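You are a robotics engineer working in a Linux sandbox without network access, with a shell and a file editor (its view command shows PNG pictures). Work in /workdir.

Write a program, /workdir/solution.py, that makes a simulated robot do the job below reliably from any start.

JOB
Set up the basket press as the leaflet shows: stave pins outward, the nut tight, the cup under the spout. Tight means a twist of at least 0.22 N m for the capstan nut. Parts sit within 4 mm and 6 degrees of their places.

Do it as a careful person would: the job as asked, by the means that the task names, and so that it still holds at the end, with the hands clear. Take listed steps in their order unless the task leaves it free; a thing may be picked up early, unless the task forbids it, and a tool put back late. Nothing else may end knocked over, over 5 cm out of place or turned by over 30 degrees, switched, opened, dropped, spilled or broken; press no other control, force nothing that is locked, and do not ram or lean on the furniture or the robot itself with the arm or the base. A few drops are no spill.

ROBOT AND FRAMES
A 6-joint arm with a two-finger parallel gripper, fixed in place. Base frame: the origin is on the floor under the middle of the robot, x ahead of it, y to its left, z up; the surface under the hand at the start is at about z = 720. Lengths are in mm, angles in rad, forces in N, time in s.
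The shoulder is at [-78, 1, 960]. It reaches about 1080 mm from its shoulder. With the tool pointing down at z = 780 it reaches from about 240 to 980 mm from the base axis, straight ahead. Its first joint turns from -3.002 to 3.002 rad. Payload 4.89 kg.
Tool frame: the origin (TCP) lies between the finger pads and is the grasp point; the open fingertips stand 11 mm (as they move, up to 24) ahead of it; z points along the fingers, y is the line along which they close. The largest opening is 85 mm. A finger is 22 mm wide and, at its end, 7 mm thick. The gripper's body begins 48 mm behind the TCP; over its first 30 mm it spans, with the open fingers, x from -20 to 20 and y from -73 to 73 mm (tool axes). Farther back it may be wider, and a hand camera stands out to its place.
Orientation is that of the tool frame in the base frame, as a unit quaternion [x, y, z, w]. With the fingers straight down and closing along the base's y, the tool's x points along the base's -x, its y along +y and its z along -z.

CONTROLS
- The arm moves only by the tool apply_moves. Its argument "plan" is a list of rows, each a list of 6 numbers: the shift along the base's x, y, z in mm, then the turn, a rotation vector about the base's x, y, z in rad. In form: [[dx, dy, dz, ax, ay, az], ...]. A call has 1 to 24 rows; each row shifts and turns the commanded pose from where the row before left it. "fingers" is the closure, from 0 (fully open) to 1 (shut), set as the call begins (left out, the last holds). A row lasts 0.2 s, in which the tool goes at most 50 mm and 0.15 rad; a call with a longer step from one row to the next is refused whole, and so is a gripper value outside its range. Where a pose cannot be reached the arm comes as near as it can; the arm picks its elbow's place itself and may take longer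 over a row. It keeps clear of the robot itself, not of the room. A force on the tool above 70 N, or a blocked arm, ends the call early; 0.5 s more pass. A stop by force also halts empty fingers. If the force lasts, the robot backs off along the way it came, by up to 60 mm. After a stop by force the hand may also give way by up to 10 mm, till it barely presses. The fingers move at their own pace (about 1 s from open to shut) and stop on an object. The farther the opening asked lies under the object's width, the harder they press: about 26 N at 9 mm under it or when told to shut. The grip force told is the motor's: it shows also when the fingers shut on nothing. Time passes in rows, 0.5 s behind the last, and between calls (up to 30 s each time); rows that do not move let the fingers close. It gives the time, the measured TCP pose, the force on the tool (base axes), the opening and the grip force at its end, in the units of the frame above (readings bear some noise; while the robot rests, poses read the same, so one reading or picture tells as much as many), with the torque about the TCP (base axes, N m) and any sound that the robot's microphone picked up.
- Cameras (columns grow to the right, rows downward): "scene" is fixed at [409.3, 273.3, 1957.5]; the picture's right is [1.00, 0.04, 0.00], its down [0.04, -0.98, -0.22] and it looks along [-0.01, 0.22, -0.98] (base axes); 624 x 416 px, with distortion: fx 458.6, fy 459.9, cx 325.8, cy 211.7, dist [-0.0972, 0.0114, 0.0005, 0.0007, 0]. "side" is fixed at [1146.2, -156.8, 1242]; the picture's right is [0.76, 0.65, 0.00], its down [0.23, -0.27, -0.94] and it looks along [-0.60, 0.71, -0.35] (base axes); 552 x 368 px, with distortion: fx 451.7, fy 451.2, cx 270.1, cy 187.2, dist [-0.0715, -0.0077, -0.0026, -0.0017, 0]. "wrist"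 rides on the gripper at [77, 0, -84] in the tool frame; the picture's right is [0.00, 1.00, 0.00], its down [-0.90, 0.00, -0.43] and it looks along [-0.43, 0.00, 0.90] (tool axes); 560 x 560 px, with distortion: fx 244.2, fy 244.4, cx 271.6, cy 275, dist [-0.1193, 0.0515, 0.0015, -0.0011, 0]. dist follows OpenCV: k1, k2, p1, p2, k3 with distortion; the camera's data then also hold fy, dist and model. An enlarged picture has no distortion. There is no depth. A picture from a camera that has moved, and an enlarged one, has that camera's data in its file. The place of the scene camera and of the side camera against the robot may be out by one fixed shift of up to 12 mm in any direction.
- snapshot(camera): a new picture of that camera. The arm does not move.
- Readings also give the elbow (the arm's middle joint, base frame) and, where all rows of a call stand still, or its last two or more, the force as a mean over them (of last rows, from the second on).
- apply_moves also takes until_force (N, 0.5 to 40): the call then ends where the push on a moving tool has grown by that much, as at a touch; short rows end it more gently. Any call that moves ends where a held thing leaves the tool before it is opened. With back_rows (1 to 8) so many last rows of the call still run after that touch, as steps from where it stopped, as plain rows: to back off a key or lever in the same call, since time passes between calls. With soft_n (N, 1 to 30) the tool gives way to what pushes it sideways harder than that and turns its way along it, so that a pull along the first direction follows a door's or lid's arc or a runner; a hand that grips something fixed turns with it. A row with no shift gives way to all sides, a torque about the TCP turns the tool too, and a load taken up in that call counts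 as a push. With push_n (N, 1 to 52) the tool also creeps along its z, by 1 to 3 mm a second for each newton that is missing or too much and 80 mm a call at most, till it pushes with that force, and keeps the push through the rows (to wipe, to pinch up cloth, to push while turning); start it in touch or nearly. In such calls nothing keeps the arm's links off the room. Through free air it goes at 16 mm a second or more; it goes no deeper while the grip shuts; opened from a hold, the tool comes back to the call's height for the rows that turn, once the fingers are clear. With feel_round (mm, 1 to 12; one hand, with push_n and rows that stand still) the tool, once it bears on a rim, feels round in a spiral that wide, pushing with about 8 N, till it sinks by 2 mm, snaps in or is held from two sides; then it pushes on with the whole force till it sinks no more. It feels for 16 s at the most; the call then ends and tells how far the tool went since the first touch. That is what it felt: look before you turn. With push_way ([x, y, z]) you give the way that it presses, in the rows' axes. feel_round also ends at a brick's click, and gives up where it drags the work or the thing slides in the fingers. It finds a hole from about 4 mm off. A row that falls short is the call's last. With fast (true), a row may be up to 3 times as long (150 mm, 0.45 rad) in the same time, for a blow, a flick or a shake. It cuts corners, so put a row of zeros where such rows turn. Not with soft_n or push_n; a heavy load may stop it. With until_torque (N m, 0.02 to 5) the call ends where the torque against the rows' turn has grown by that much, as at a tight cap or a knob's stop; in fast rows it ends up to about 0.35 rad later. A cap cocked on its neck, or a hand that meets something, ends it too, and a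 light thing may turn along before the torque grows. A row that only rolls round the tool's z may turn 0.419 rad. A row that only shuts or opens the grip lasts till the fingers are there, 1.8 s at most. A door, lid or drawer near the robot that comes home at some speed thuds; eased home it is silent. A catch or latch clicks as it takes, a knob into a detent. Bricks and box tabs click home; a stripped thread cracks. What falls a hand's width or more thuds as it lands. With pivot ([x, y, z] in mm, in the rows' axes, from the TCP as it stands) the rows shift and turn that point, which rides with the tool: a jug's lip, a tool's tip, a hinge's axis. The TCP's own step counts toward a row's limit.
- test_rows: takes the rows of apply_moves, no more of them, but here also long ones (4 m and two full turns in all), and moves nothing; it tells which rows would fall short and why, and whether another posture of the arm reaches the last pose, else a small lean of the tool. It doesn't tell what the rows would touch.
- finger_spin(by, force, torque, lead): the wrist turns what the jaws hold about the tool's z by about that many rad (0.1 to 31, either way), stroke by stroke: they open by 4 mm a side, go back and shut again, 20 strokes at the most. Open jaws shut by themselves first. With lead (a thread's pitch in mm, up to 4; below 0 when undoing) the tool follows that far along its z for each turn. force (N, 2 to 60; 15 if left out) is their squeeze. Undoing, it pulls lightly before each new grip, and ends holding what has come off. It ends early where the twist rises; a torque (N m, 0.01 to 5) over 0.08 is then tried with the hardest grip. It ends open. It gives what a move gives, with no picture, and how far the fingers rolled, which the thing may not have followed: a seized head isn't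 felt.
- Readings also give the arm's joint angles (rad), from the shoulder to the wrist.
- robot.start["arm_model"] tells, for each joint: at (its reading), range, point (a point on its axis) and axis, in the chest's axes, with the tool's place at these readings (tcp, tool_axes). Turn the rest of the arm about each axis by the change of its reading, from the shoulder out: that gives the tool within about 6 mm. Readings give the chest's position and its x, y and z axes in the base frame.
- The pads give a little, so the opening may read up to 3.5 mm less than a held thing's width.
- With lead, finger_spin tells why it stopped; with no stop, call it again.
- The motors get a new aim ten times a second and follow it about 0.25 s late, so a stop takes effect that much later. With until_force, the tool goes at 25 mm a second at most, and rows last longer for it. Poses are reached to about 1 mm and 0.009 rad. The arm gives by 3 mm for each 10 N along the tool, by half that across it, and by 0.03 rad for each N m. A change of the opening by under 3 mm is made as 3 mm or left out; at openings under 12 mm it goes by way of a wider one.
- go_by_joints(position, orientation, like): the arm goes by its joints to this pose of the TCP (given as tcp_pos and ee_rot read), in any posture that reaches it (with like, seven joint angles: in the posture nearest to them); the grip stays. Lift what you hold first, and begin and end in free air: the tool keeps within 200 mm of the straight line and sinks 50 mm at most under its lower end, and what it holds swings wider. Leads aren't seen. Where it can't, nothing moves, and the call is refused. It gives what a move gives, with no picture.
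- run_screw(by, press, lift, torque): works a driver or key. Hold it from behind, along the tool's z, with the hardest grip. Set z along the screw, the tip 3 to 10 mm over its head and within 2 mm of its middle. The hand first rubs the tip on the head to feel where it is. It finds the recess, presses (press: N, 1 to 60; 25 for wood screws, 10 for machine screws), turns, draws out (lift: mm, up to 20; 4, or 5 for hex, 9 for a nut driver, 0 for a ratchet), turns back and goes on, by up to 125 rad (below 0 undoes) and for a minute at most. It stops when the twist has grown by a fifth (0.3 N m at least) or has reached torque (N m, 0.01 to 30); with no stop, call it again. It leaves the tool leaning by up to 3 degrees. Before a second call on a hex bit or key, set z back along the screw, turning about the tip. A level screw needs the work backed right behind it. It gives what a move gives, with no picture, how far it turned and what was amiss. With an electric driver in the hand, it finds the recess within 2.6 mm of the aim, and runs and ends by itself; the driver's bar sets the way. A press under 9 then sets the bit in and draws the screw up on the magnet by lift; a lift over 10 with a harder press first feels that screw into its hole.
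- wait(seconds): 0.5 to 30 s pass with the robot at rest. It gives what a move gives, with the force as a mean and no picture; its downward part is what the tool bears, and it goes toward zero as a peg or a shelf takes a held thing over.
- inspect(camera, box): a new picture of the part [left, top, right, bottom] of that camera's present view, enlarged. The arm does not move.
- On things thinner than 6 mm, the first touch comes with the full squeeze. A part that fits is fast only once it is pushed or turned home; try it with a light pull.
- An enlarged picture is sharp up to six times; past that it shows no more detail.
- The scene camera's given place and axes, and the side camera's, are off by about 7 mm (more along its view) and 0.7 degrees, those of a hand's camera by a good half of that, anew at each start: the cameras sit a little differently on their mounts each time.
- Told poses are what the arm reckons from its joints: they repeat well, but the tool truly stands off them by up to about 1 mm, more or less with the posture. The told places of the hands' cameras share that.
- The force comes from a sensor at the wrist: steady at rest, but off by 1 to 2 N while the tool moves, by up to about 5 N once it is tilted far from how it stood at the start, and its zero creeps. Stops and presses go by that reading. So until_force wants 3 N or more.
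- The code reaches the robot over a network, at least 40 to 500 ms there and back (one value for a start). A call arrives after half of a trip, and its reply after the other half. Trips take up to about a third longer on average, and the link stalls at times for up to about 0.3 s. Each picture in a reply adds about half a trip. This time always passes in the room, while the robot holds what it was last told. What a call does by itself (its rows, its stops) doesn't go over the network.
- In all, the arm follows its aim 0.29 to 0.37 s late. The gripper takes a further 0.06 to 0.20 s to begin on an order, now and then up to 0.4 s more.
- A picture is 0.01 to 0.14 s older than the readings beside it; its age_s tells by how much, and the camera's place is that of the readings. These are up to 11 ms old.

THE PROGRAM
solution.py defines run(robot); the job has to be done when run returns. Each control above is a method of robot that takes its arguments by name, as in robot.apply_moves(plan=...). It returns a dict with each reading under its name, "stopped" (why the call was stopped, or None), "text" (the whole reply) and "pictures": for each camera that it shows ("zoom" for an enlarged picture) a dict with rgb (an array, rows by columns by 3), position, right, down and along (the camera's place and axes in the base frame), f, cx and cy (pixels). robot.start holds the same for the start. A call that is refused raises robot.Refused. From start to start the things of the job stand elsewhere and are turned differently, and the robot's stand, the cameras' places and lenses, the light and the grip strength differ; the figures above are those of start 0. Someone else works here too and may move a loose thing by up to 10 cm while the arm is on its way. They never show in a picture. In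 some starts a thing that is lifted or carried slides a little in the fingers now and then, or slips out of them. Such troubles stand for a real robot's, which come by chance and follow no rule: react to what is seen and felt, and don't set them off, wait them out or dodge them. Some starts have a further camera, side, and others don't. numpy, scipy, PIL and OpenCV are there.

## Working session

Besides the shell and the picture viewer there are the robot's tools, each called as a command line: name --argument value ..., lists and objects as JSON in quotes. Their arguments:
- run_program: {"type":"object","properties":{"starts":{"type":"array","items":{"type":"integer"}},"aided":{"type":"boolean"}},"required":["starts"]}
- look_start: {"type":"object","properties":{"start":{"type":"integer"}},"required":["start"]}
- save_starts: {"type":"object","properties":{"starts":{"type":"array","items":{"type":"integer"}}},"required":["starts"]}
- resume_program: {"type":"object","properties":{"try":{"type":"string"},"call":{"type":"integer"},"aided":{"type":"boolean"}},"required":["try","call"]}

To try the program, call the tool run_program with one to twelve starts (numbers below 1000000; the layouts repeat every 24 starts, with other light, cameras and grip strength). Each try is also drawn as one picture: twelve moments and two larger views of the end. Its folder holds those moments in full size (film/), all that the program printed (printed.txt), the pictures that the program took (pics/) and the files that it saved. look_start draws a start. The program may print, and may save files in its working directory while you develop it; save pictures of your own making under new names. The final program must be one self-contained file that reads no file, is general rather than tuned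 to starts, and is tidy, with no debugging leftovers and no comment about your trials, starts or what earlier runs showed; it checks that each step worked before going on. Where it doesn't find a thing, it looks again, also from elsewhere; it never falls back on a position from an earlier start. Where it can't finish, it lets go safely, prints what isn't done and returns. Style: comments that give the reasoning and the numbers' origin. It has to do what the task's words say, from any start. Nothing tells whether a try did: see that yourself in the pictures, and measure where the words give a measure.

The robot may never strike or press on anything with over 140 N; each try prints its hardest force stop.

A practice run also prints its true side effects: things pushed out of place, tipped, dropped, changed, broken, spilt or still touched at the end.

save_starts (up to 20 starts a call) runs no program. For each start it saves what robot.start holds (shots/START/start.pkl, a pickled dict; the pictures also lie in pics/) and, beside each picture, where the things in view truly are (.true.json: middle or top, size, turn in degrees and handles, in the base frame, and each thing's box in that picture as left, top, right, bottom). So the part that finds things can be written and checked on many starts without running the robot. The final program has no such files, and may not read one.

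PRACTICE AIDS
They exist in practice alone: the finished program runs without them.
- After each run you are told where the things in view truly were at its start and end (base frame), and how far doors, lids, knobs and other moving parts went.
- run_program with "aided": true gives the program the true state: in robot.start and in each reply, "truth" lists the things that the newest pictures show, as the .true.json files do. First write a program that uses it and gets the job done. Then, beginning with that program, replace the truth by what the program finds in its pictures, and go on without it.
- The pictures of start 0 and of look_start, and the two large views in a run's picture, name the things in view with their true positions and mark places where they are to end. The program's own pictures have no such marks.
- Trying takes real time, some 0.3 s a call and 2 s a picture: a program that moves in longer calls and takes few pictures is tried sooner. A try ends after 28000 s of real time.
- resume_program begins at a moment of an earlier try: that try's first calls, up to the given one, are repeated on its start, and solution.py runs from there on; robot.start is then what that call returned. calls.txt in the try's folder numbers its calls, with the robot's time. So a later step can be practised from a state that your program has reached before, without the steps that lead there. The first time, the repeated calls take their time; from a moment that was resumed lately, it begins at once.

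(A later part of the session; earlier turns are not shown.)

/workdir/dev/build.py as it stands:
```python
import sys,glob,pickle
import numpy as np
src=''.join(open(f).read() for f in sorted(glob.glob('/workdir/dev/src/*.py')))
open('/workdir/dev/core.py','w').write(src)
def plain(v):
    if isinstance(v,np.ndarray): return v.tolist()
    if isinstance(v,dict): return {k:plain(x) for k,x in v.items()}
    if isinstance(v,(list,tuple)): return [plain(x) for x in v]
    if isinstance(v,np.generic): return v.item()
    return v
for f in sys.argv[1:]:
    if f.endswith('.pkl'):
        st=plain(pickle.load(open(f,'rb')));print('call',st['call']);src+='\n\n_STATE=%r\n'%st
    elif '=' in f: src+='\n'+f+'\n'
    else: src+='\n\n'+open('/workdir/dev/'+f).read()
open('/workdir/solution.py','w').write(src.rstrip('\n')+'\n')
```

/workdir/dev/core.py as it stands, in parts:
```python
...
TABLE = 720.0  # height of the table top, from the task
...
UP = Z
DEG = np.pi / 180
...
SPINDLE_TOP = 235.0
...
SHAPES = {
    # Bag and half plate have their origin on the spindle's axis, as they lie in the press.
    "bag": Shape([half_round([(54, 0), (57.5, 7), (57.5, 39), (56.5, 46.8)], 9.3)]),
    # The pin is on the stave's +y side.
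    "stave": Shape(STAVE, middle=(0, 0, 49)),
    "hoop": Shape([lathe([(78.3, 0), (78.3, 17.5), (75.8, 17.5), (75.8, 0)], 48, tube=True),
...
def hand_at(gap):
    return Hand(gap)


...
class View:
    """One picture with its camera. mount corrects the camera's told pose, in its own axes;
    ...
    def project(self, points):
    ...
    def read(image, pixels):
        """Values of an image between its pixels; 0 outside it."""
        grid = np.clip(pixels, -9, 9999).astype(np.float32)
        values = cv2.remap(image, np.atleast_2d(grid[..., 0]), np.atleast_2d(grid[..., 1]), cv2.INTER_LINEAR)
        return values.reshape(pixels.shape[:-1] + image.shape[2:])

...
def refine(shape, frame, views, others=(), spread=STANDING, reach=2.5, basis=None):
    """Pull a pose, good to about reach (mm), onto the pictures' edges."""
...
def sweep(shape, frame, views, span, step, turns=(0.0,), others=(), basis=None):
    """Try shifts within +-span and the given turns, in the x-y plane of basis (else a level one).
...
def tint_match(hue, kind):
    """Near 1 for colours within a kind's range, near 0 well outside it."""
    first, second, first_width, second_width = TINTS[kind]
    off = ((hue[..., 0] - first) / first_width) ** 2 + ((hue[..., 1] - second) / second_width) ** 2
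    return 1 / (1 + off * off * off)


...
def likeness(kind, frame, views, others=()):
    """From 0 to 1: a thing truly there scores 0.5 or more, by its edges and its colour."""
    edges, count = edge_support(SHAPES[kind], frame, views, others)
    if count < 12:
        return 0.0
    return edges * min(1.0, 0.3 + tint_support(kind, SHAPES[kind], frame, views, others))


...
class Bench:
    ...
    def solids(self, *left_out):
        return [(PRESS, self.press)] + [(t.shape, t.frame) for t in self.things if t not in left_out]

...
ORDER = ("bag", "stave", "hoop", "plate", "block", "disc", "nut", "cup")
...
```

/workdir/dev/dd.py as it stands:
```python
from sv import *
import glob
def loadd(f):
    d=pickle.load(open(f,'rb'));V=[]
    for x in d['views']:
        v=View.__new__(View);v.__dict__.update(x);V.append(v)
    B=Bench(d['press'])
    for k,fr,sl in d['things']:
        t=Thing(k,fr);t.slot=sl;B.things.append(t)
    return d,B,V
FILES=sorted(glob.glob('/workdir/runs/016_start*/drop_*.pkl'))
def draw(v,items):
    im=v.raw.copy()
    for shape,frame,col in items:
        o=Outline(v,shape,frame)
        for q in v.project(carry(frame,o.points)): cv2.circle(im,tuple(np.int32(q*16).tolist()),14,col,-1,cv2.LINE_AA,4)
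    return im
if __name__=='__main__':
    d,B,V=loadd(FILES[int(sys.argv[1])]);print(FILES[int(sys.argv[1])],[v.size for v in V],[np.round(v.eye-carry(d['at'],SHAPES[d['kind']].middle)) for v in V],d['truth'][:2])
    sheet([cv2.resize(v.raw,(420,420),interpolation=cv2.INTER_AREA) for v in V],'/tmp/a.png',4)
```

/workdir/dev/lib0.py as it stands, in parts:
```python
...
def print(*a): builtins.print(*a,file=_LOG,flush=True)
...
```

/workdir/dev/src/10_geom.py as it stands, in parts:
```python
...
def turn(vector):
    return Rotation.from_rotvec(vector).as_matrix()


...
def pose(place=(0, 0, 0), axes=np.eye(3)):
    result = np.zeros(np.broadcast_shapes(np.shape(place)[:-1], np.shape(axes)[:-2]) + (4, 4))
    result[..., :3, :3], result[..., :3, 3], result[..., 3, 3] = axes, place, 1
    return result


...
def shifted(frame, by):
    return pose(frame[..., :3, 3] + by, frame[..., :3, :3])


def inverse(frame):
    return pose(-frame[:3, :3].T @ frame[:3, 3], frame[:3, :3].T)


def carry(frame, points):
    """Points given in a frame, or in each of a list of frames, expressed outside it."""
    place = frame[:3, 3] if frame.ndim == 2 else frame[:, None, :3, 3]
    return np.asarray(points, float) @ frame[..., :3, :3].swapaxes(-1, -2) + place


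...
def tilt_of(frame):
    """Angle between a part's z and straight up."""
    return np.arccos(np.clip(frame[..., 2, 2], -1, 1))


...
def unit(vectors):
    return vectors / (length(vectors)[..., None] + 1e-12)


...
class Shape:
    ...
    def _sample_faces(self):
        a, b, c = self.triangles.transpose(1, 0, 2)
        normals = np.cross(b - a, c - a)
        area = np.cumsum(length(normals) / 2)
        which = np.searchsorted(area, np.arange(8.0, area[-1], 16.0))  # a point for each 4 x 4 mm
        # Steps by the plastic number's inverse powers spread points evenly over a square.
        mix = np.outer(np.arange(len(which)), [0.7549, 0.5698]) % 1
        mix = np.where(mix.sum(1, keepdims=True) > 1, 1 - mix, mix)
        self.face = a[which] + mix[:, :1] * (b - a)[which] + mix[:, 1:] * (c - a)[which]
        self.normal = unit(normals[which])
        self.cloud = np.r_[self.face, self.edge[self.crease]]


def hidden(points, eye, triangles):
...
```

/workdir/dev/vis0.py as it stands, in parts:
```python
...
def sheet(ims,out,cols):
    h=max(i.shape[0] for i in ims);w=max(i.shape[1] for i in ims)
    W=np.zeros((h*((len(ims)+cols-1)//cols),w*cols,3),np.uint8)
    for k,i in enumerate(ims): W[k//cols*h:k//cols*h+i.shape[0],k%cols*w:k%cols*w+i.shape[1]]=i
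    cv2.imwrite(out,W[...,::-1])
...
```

View /tmp/a.png

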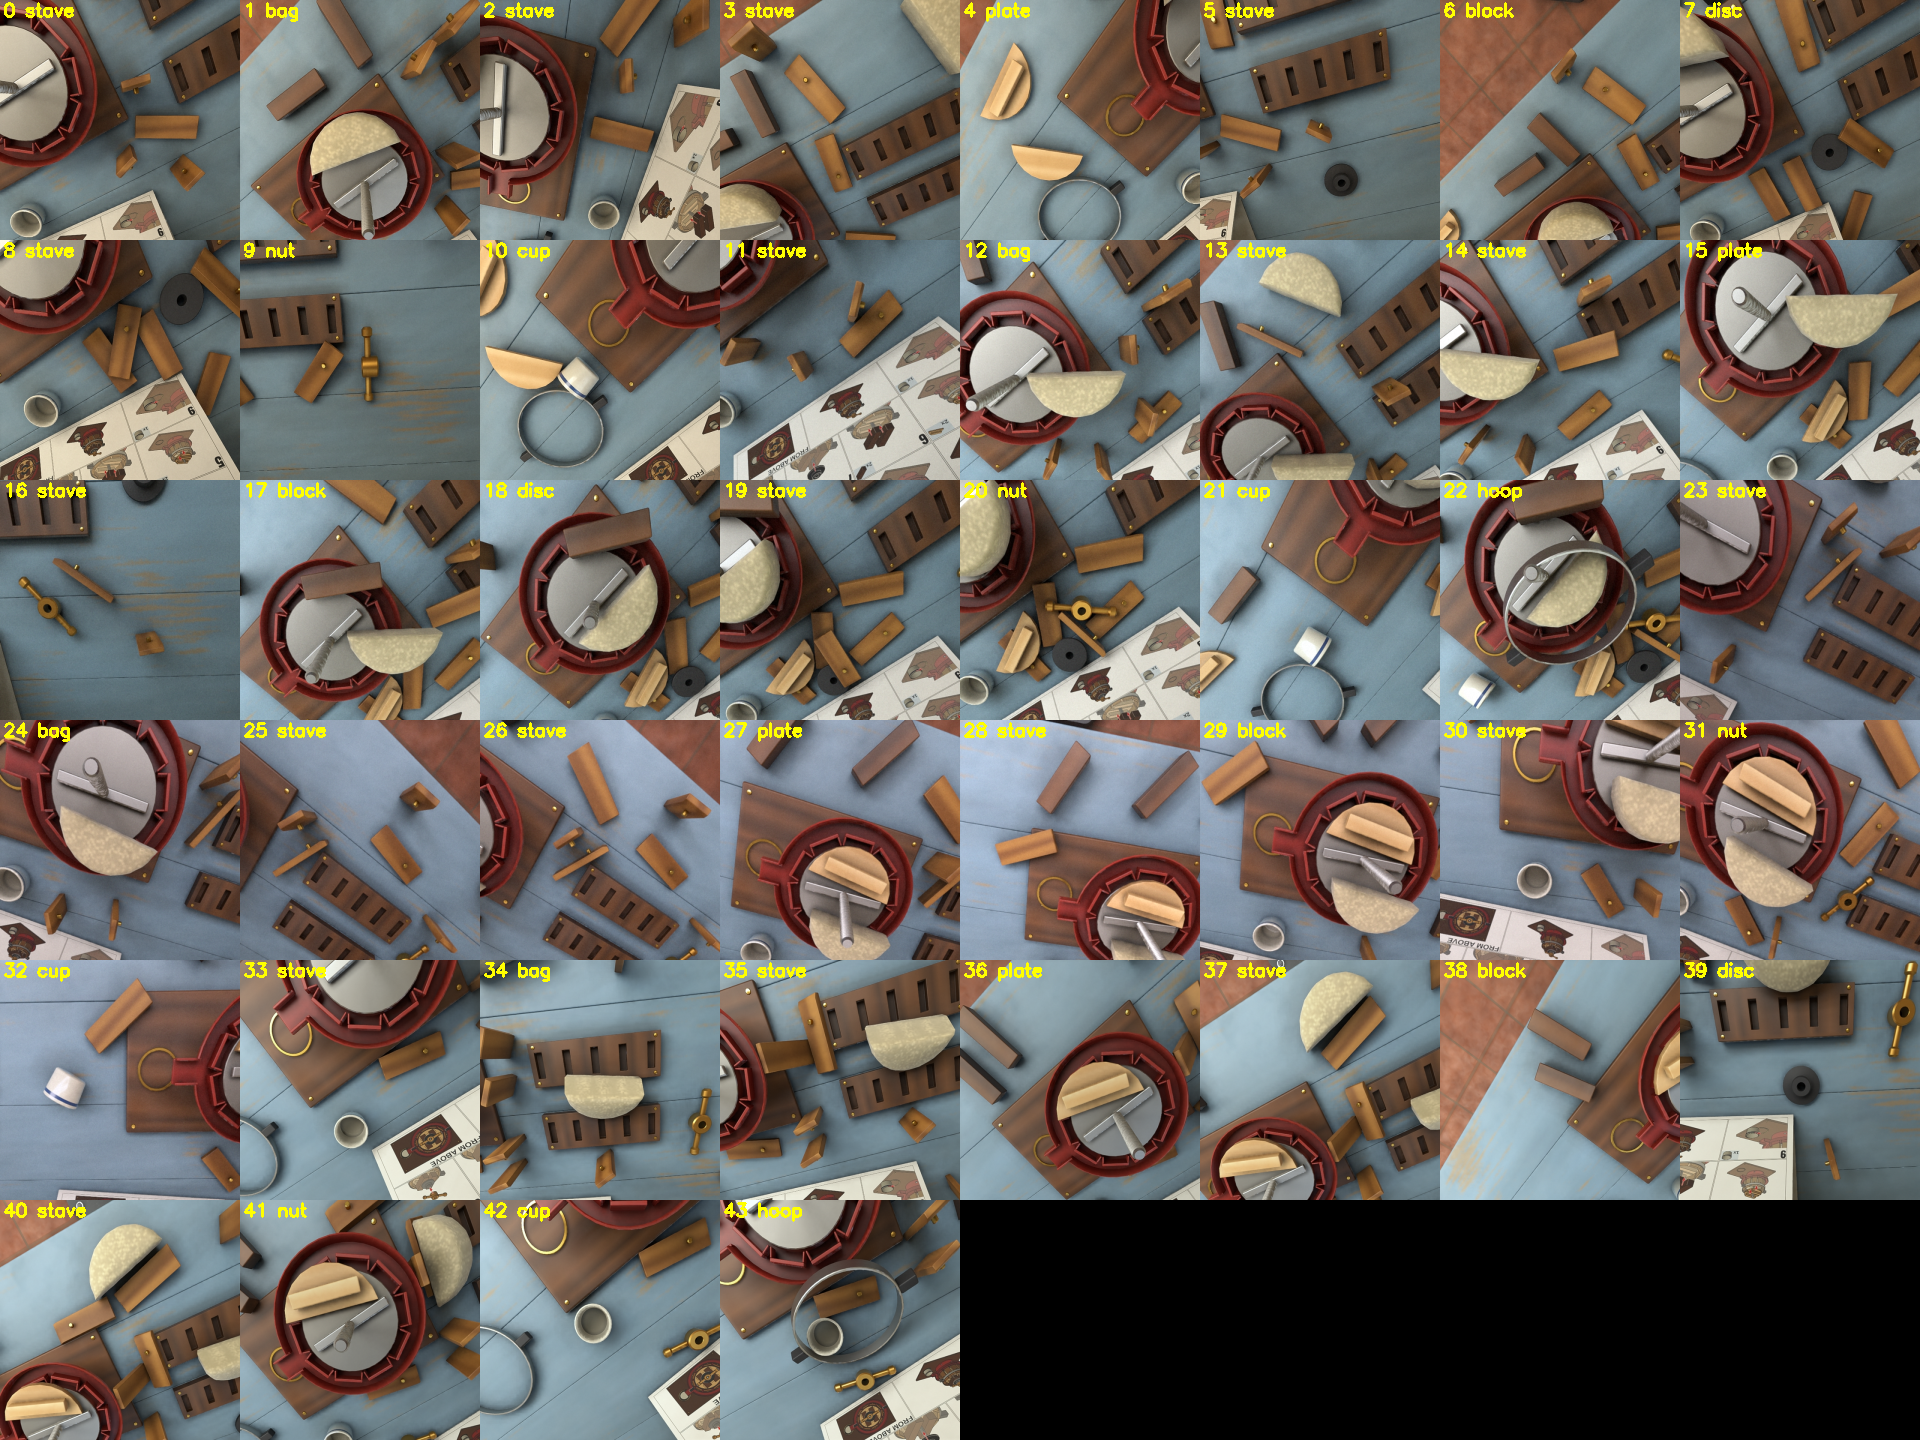

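```bash
cd /workdir/dev
cat > src/47_hunt.py <<'EOF'
@functools.lru_cache(maxsize=None)
def rests(kind):
    """The turns that lay a kind on each of the faces of its hull that it can rest on."""
    shape = SHAPES[kind]
    planes = np.unique(ConvexHull(shape.hull).equations.round(2), axis=0)
    normals, heights = unit(planes[:, :3]), -(planes @ np.r_[shape.face.mean(0), 1])
    # A rest is a face that holds the middle lower than the faces round it do.
    lowest = [i for i, normal in enumerate(normals) if heights[i] <= heights[normals @ normal > 0.9].min() + 0.02]
    return np.array([Rotation.align_vectors([-UP], [normal])[0].as_matrix() for normal in normals[lowest]])


class Hunt:
    """Seeks a part that may lie anyhow. Many poses are drawn where the pictures show its colour
    and nothing known accounts for it; each then climbs towards a better fit, and the best stay."""

    SHRINK = 2  # the pictures are read at half their size, about 1.2 mm a pixel

    def __init__(self, kind, views, solids, seed=0):
        self.kind, self.shape, self.views = kind, SHAPES[kind], views
        self.chance = np.random.default_rng(seed)
        self.depths, self.colours = zip(*(self._evidence(view, solids) for view in views))

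    def _evidence(self, view, solids):
        """How far each pixel sees before it meets something known, and what it says for the kind:
        from -1 for another colour to 1 for its own colour where that is not to be expected."""
        size = view.size // self.SHRINK
        match = cv2.resize(tint_match(view.hue, self.kind), size, interpolation=cv2.INTER_AREA)
        depth, expected = np.full(size[::-1], 1e4, np.float32), np.zeros(size[::-1], np.float32)
        clouds = [carry(frame, shape.cloud) for shape, frame in solids] + [carry(view.tcp, hand_at(round(view.gap)).skin)]
        for points in clouds:
            ranges = carry(inverse(view.camera), points)[:, 2]
            pixels = np.int32(view.project(points) / self.SHRINK)
            keep = (ranges > 20) & ((pixels >= 0) & (pixels < size)).all(1)
            if keep.any():
                own = np.full_like(depth, 1e4)
                np.minimum.at(own, (pixels[keep, 1], pixels[keep, 0]), ranges[keep])
                spot = np.ones((2 * int(view.focal[0] / self.SHRINK * 3 / np.median(ranges[keep]) + 0.5) + 1,) * 2)
                own = cv2.erode(own, spot)
                # A known thing's colour is judged from its pixels some way round.
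                shown = np.float32(own < depth)
                usual = cv2.blur(match * shown, (75, 75)) / (cv2.blur(shown, (75, 75)) + 1e-6)
                expected, depth = np.where(shown > 0, np.minimum(1, 1.5 * usual), expected), np.minimum(depth, own)
        return depth, match * (2 - expected) - 1

    def _maps(self, blur):
        return [np.dstack([depth, cv2.GaussianBlur(colour, (0, 0), blur / 2), blur ** 0.7 * cv2.GaussianBlur(
            cv2.resize(view.grain, depth.shape[::-1], interpolation=cv2.INTER_AREA), (0, 0), blur)])
            for view, depth, colour in zip(self.views, self.depths, self.colours)]

    def _read(self, view, image, seen):
        """An image's values at points in the camera's frame; 0 where something known hides them."""
        pixels = (seen[..., :2] / seen[..., 2:] * np.float32(view.focal) + np.float32(view.centre - 0.5)) / self.SHRINK
        values = View.read(image, pixels)
        return values[..., 1:] * (seen[..., 2:] < values[..., :1] - 1)

    def score(self, frames, maps, count):
        shape = self.shape
        faces = self.chance.permutation(len(shape.face))[:count]
        edges = self.chance.permutation(np.flatnonzero(shape.crease))[:count]
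        face, normal, edge, tangent, beside = (np.float32(v) for v in (
            shape.face[faces], shape.normal[faces], shape.edge[edges], shape.tangent[edges], shape.beside[edges]))
        area, lines = np.zeros((2, len(frames)))
        for view, image in zip(self.views, maps):
            to_camera = np.float32(inverse(view.camera) @ frames)
            axes, place = to_camera[:, :3, :3].swapaxes(1, 2), to_camera[:, None, :3, 3]
            sight = -unit((axes @ (place + np.float32(shape.middle) @ axes).swapaxes(1, 2))[..., 0])
            area += (self._read(view, image, face @ axes + place)[..., 0] * np.maximum(0, sight @ normal.T)).mean(1)
            seen, along = edge @ axes + place, tangent @ axes
            x, y = (along[..., k] - seen[..., k] / seen[..., 2] * along[..., 2] for k in (0, 1))
            values = self._read(view, image, seen)
            support = (values[..., 1] * (y * y - x * x) - values[..., 2] * 2 * x * y) / (np.hypot(x, y) + 0.05)
            lines += (support * (np.maximum(sight @ beside[:, 0].T, sight @ beside[:, 1].T) > 0)).mean(1)
        return (2 * area + lines) / len(maps)

    def _on_table(self, frames):
        return shifted(frames, np.outer(np.maximum(0, TABLE - (frames[:, 2, :3] @ self.shape.hull.T).min(1) - frames[:, 2, 3]), UP))

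    def draw(self, point, reach, count):
        """Poses that have a point of their surface where the views agree on the colour."""
        steps = np.arange(-reach, reach, 4.0)
        cells = np.stack(np.meshgrid(point[0] + steps, point[1] + steps, TABLE + np.arange(3, SPINDLE_TOP, 4.0)), -1)
        cells = cells.reshape(len(steps), -1, 3)
        votes = sum(self._read(view, image, np.float32(carry(inverse(view.camera), cells)))[..., 0]
                    for view, image in zip(self.views, self._maps(1.0))).ravel()
        odds = np.maximum(votes - 1, 0) ** 3 + 1e-6
        cells = cells.reshape(-1, 3)[self.chance.choice(len(odds), count, p=odds / odds.sum())]
        axes = Rotation.random(count, self.chance).as_matrix()
        axes[::2] = turn(np.outer(self.chance.uniform(0, 7, count // 2), UP)) @ self.chance.choice(rests(self.kind), count // 2)
        return self._on_table(pose(cells - (axes @ self.chance.choice(self.shape.face, count)[..., None])[..., 0], axes))

    def best(self, point, reach):
        """The few poses that fit best within a reach of a point."""
        frames, middle = self.draw(point, reach, 16000), self.shape.middle
        for keep, stride, blur, count in ((1500, 9, 4, 24), (500, 6, 3, 32), (200, 4, 2.2, 40), (80, 2.5, 1.5, 60), (30, 1.5, 1, 90)):
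            maps = self._maps(blur)
            frames = frames[np.argsort(-self.score(frames, maps, count))]
            frames = self.distinct(frames, stride)[:keep]
            for _ in range(3):
                tries = 6 + 600 // keep
                jumps = self.chance.normal(0, stride / 2, (2, tries, len(frames), 3)) * (np.arange(tries) > 0)[:, None, None]
                axes = frames[:, :3, :3] @ turn((jumps[0] / self.shape.arms).reshape(-1, 3)).reshape(tries, -1, 3, 3)
                tried = self._on_table(pose(carry(frames, [middle])[:, 0] + jumps[1] - axes @ middle, axes).reshape(-1, 4, 4))
                scores = self.score(tried, maps, count).reshape(tries, -1)
                frames = tried.reshape(tries, -1, 4, 4)[scores.argmax(0), np.arange(len(frames))]
        self.scores = scores.max(0)
        return self.distinct(frames[np.argsort(-scores.max(0))], 8.0)

    def distinct(self, frames, apart):
        """Of poses that fill much the same space, the first."""
        spread = frames[:, :3, :3] @ np.diag(self.shape.face.std(0)) @ frames[:, :3, :3].swapaxes(1, 2)
        marks = np.c_[carry(frames, [self.shape.middle])[:, 0], spread[:, [0, 1, 2, 0, 0, 1], [0, 1, 2, 1, 2, 2]]]
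        return frames[np.sort(np.unique(np.round(marks / apart), axis=0, return_index=True)[1])]


EOF
python3 - <<'EOF'
s=open('src/10_geom.py').read()
s=s.replace("""        self.cloud = np.r_[self.face, self.edge[self.crease]]
""","""        self.cloud = np.r_[self.face, self.edge[self.crease]]
        self.arms = np.sqrt(self.face.var(0).sum() - self.face.var(0))  # how far out its points lie from each axis
""")
open('src/10_geom.py','w').write(s)
EOF
cat > t15.py <<'EOF'
from dd import *
import time
FREE=(20,20,20,.3,.3,.3)
ims=[]
for i in map(int,sys.argv[1:]):
    d,B,V=loadd(FILES[i]);k=d['kind'];t0=time.time()
    p=carry(d['at'],SHAPES[k].middle)
    H=Hunt(k,V,B.solids());t1=time.time();F=H.best(p,170);t2=time.time()
    R=[refine(SHAPES[k],f,V,B.solids(),FREE,3) for f in F[:4]];L=[likeness(k,f,V,B.solids()) for f in R]
    print(i,k,'%.1f %.1f %.1f'%(t1-t0,t2-t1,time.time()-t2),np.sort(H.scores)[::-1][:3],np.array(L),[(carry(f,SHAPES[k].middle).round().tolist(),round(tilt_of(f)/DEG)) for f in R[:2]],flush=True)
    im=draw(V[-1],[(SHAPES[k],F[0],(255,0,0)),(SHAPES[k],R[int(np.argmax(L))],(0,255,0))]);cv2.putText(im,'%d %s'%(i,k),(3,26),0,1,(255,255,0),2)
    ims.append(cv2.resize(im,(400,400),interpolation=cv2.INTER_AREA))
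sheet(ims,'/tmp/a.png',4)
EOF
python3 build.py; python3 -c "
from core import *
for k in ORDER: print(k,len(rests(k)),np.unique(np.round(tilt_of(rests(k))/DEG)))"; python3 t15.py 0 1 4 6 7 9 10 11 17 22 28 43
```

```text
bag 5 [  0.  64.  90. 180.]
stave 6 [  0.  84.  90. 180.]
hoop 28 [  0.  90. 180.]
plate 8 [  0.  90. 127. 139. 144. 180.]
block 6 [  0.  90. 180.]
disc 28 [  0.  90. 140. 141. 180.]
nut 8 [  0.  90. 180.]
cup 18 [  0.  85. 180.]bash:  1178 Killed                     python3 t15.py 0 1 4 6 7 9 10 11 17 22 28 43
```

View /tmp/a.png

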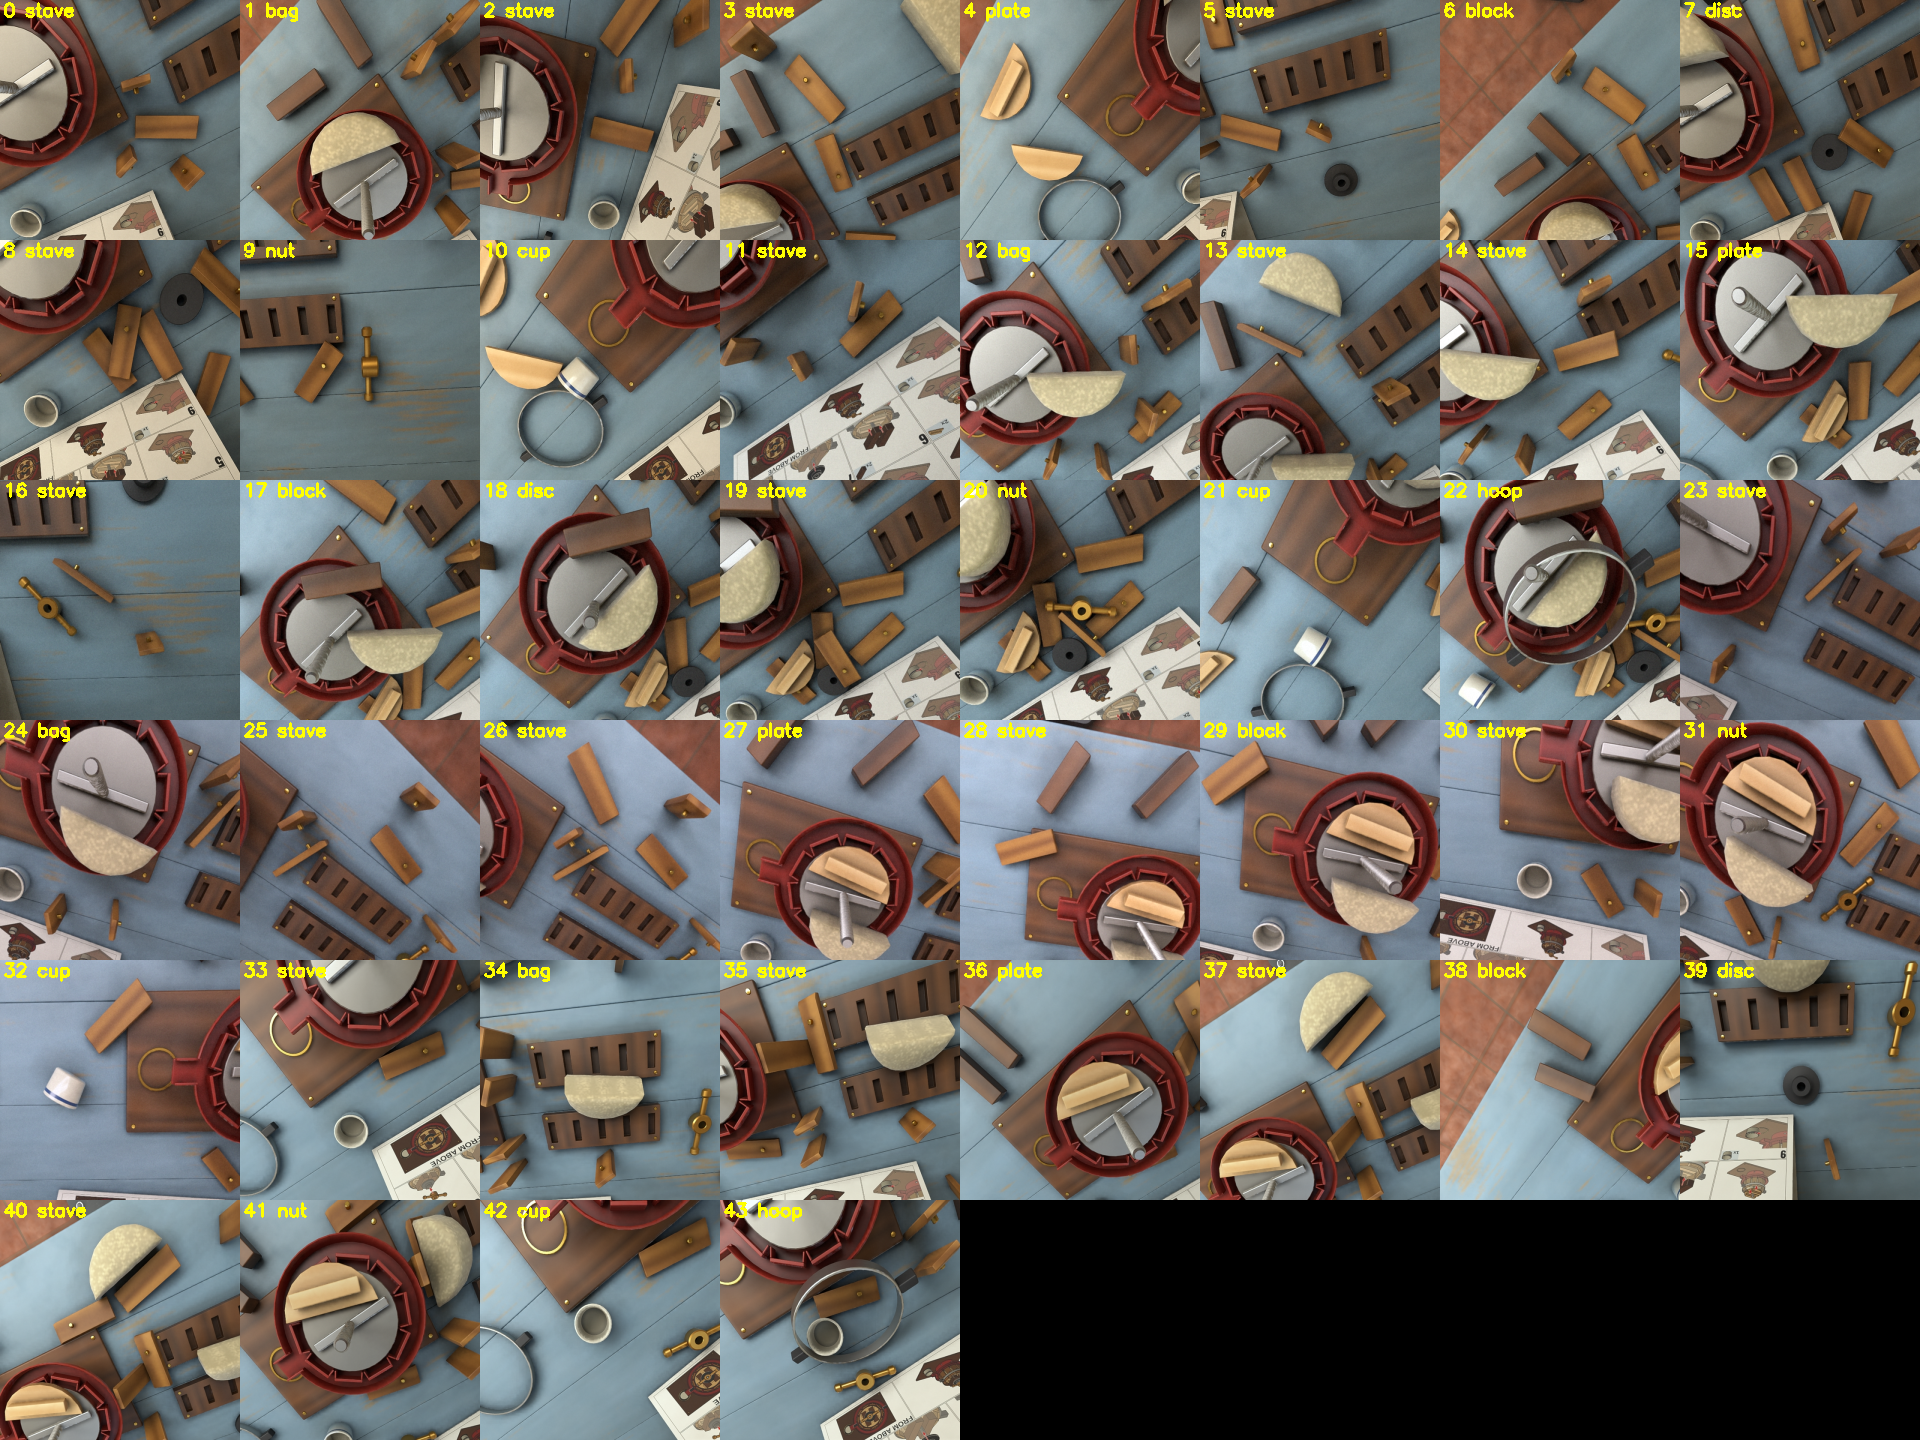

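```bash
cd /workdir/dev; python3 - <<'EOF'
s=open('src/47_hunt.py').read()
s=s.replace("sight = -unit((axes @ (place + np.float32(shape.middle) @ axes).swapaxes(1, 2))[..., 0])","sight = -unit(np.float32(shape.middle) + (axes * place).sum(2))  # towards the camera, in the part's frame")
open('src/47_hunt.py','w').write(s)
EOF
rm /tmp/a.png; python3 build.py; python3 t15.py 0 1 4 6 7 9 10 11 17 22 28 43
```

```text
0 stave 0.2 2.6 0.3 [0.91 0.91 0.89] [0.69 0.7  0.82 0.82] [([762.0, 297.0, 730.0], 97), ([762.0, 297.0, 730.0], 96)]
1 bag 0.2 2.5 0.3 [0.22 0.22 0.22] [0.67 0.75 0.67 0.66] [([706.0, 63.0, 836.0], 180), ([707.0, 63.0, 834.0], 2)]
4 plate 0.1 2.3 0.4 [0.84 0.83 0.83] [0.91 0.56 0.56 0.91] [([928.0, -134.0, 734.0], 180), ([928.0, -134.0, 750.0], 0)]
6 block 0.1 2.3 0.2 [0.53 0.49 0.48] [0.75 0.74 0.48] [([609.0, 34.0, 733.0], 91), ([609.0, 34.0, 733.0], 88)]
7 disc 0.1 2.2 0.3 [0.74 0.74 0.72] [0.36 0.36 0.63 0.63] [([782.0, 284.0, 742.0], 1), ([782.0, 284.0, 742.0], 1)]
9 nut 0.1 2.1 0.2 [0.28 0.26 0.26] [0.59 0.59 0.43 0.12] [([584.0, 496.0, 736.0], 90), ([584.0, 496.0, 736.0], 90)]
10 cup 0.1 1.7 0.2 [0.53 0.52 0.49] [0.73 0.5  0.45 0.51] [([938.0, -48.0, 745.0], 87), ([937.0, -48.0, 748.0], 75)]
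11 stave 0.1 1.9 0.1 [0.62 0.61 0.61] [0.63 0.54] [([721.0, 208.0, 725.0], 89), ([720.0, 207.0, 731.0], 90)]
17 block 0.1 1.9 0.2 [0.25 0.24 0.24] [0.55 0.57 0.55 0.56] [([591.0, 2.0, 825.0], 1), ([591.0, 2.0, 825.0], 179)]
22 hoop 0.1 2.1 0.3 [0.19 0.18 0.18] [0.03 0.03 0.03 0.02] [([852.0, -72.0, 800.0], 103), ([861.0, -48.0, 798.0], 101)]
28 stave 0.1 1.9 0.2 [0.57 0.55 0.53] [0.7  0.7  0.79 0.8 ] [([443.0, -393.0, 736.0], 100), ([443.0, -393.0, 736.0], 79)]
43 hoop 0.1 2.0 0.3 [0.3  0.29 0.29] [0.11 0.09 0.11 0.16] [([742.0, -512.0, 796.0], 94), ([743.0, -515.0, 798.0], 93)]
```

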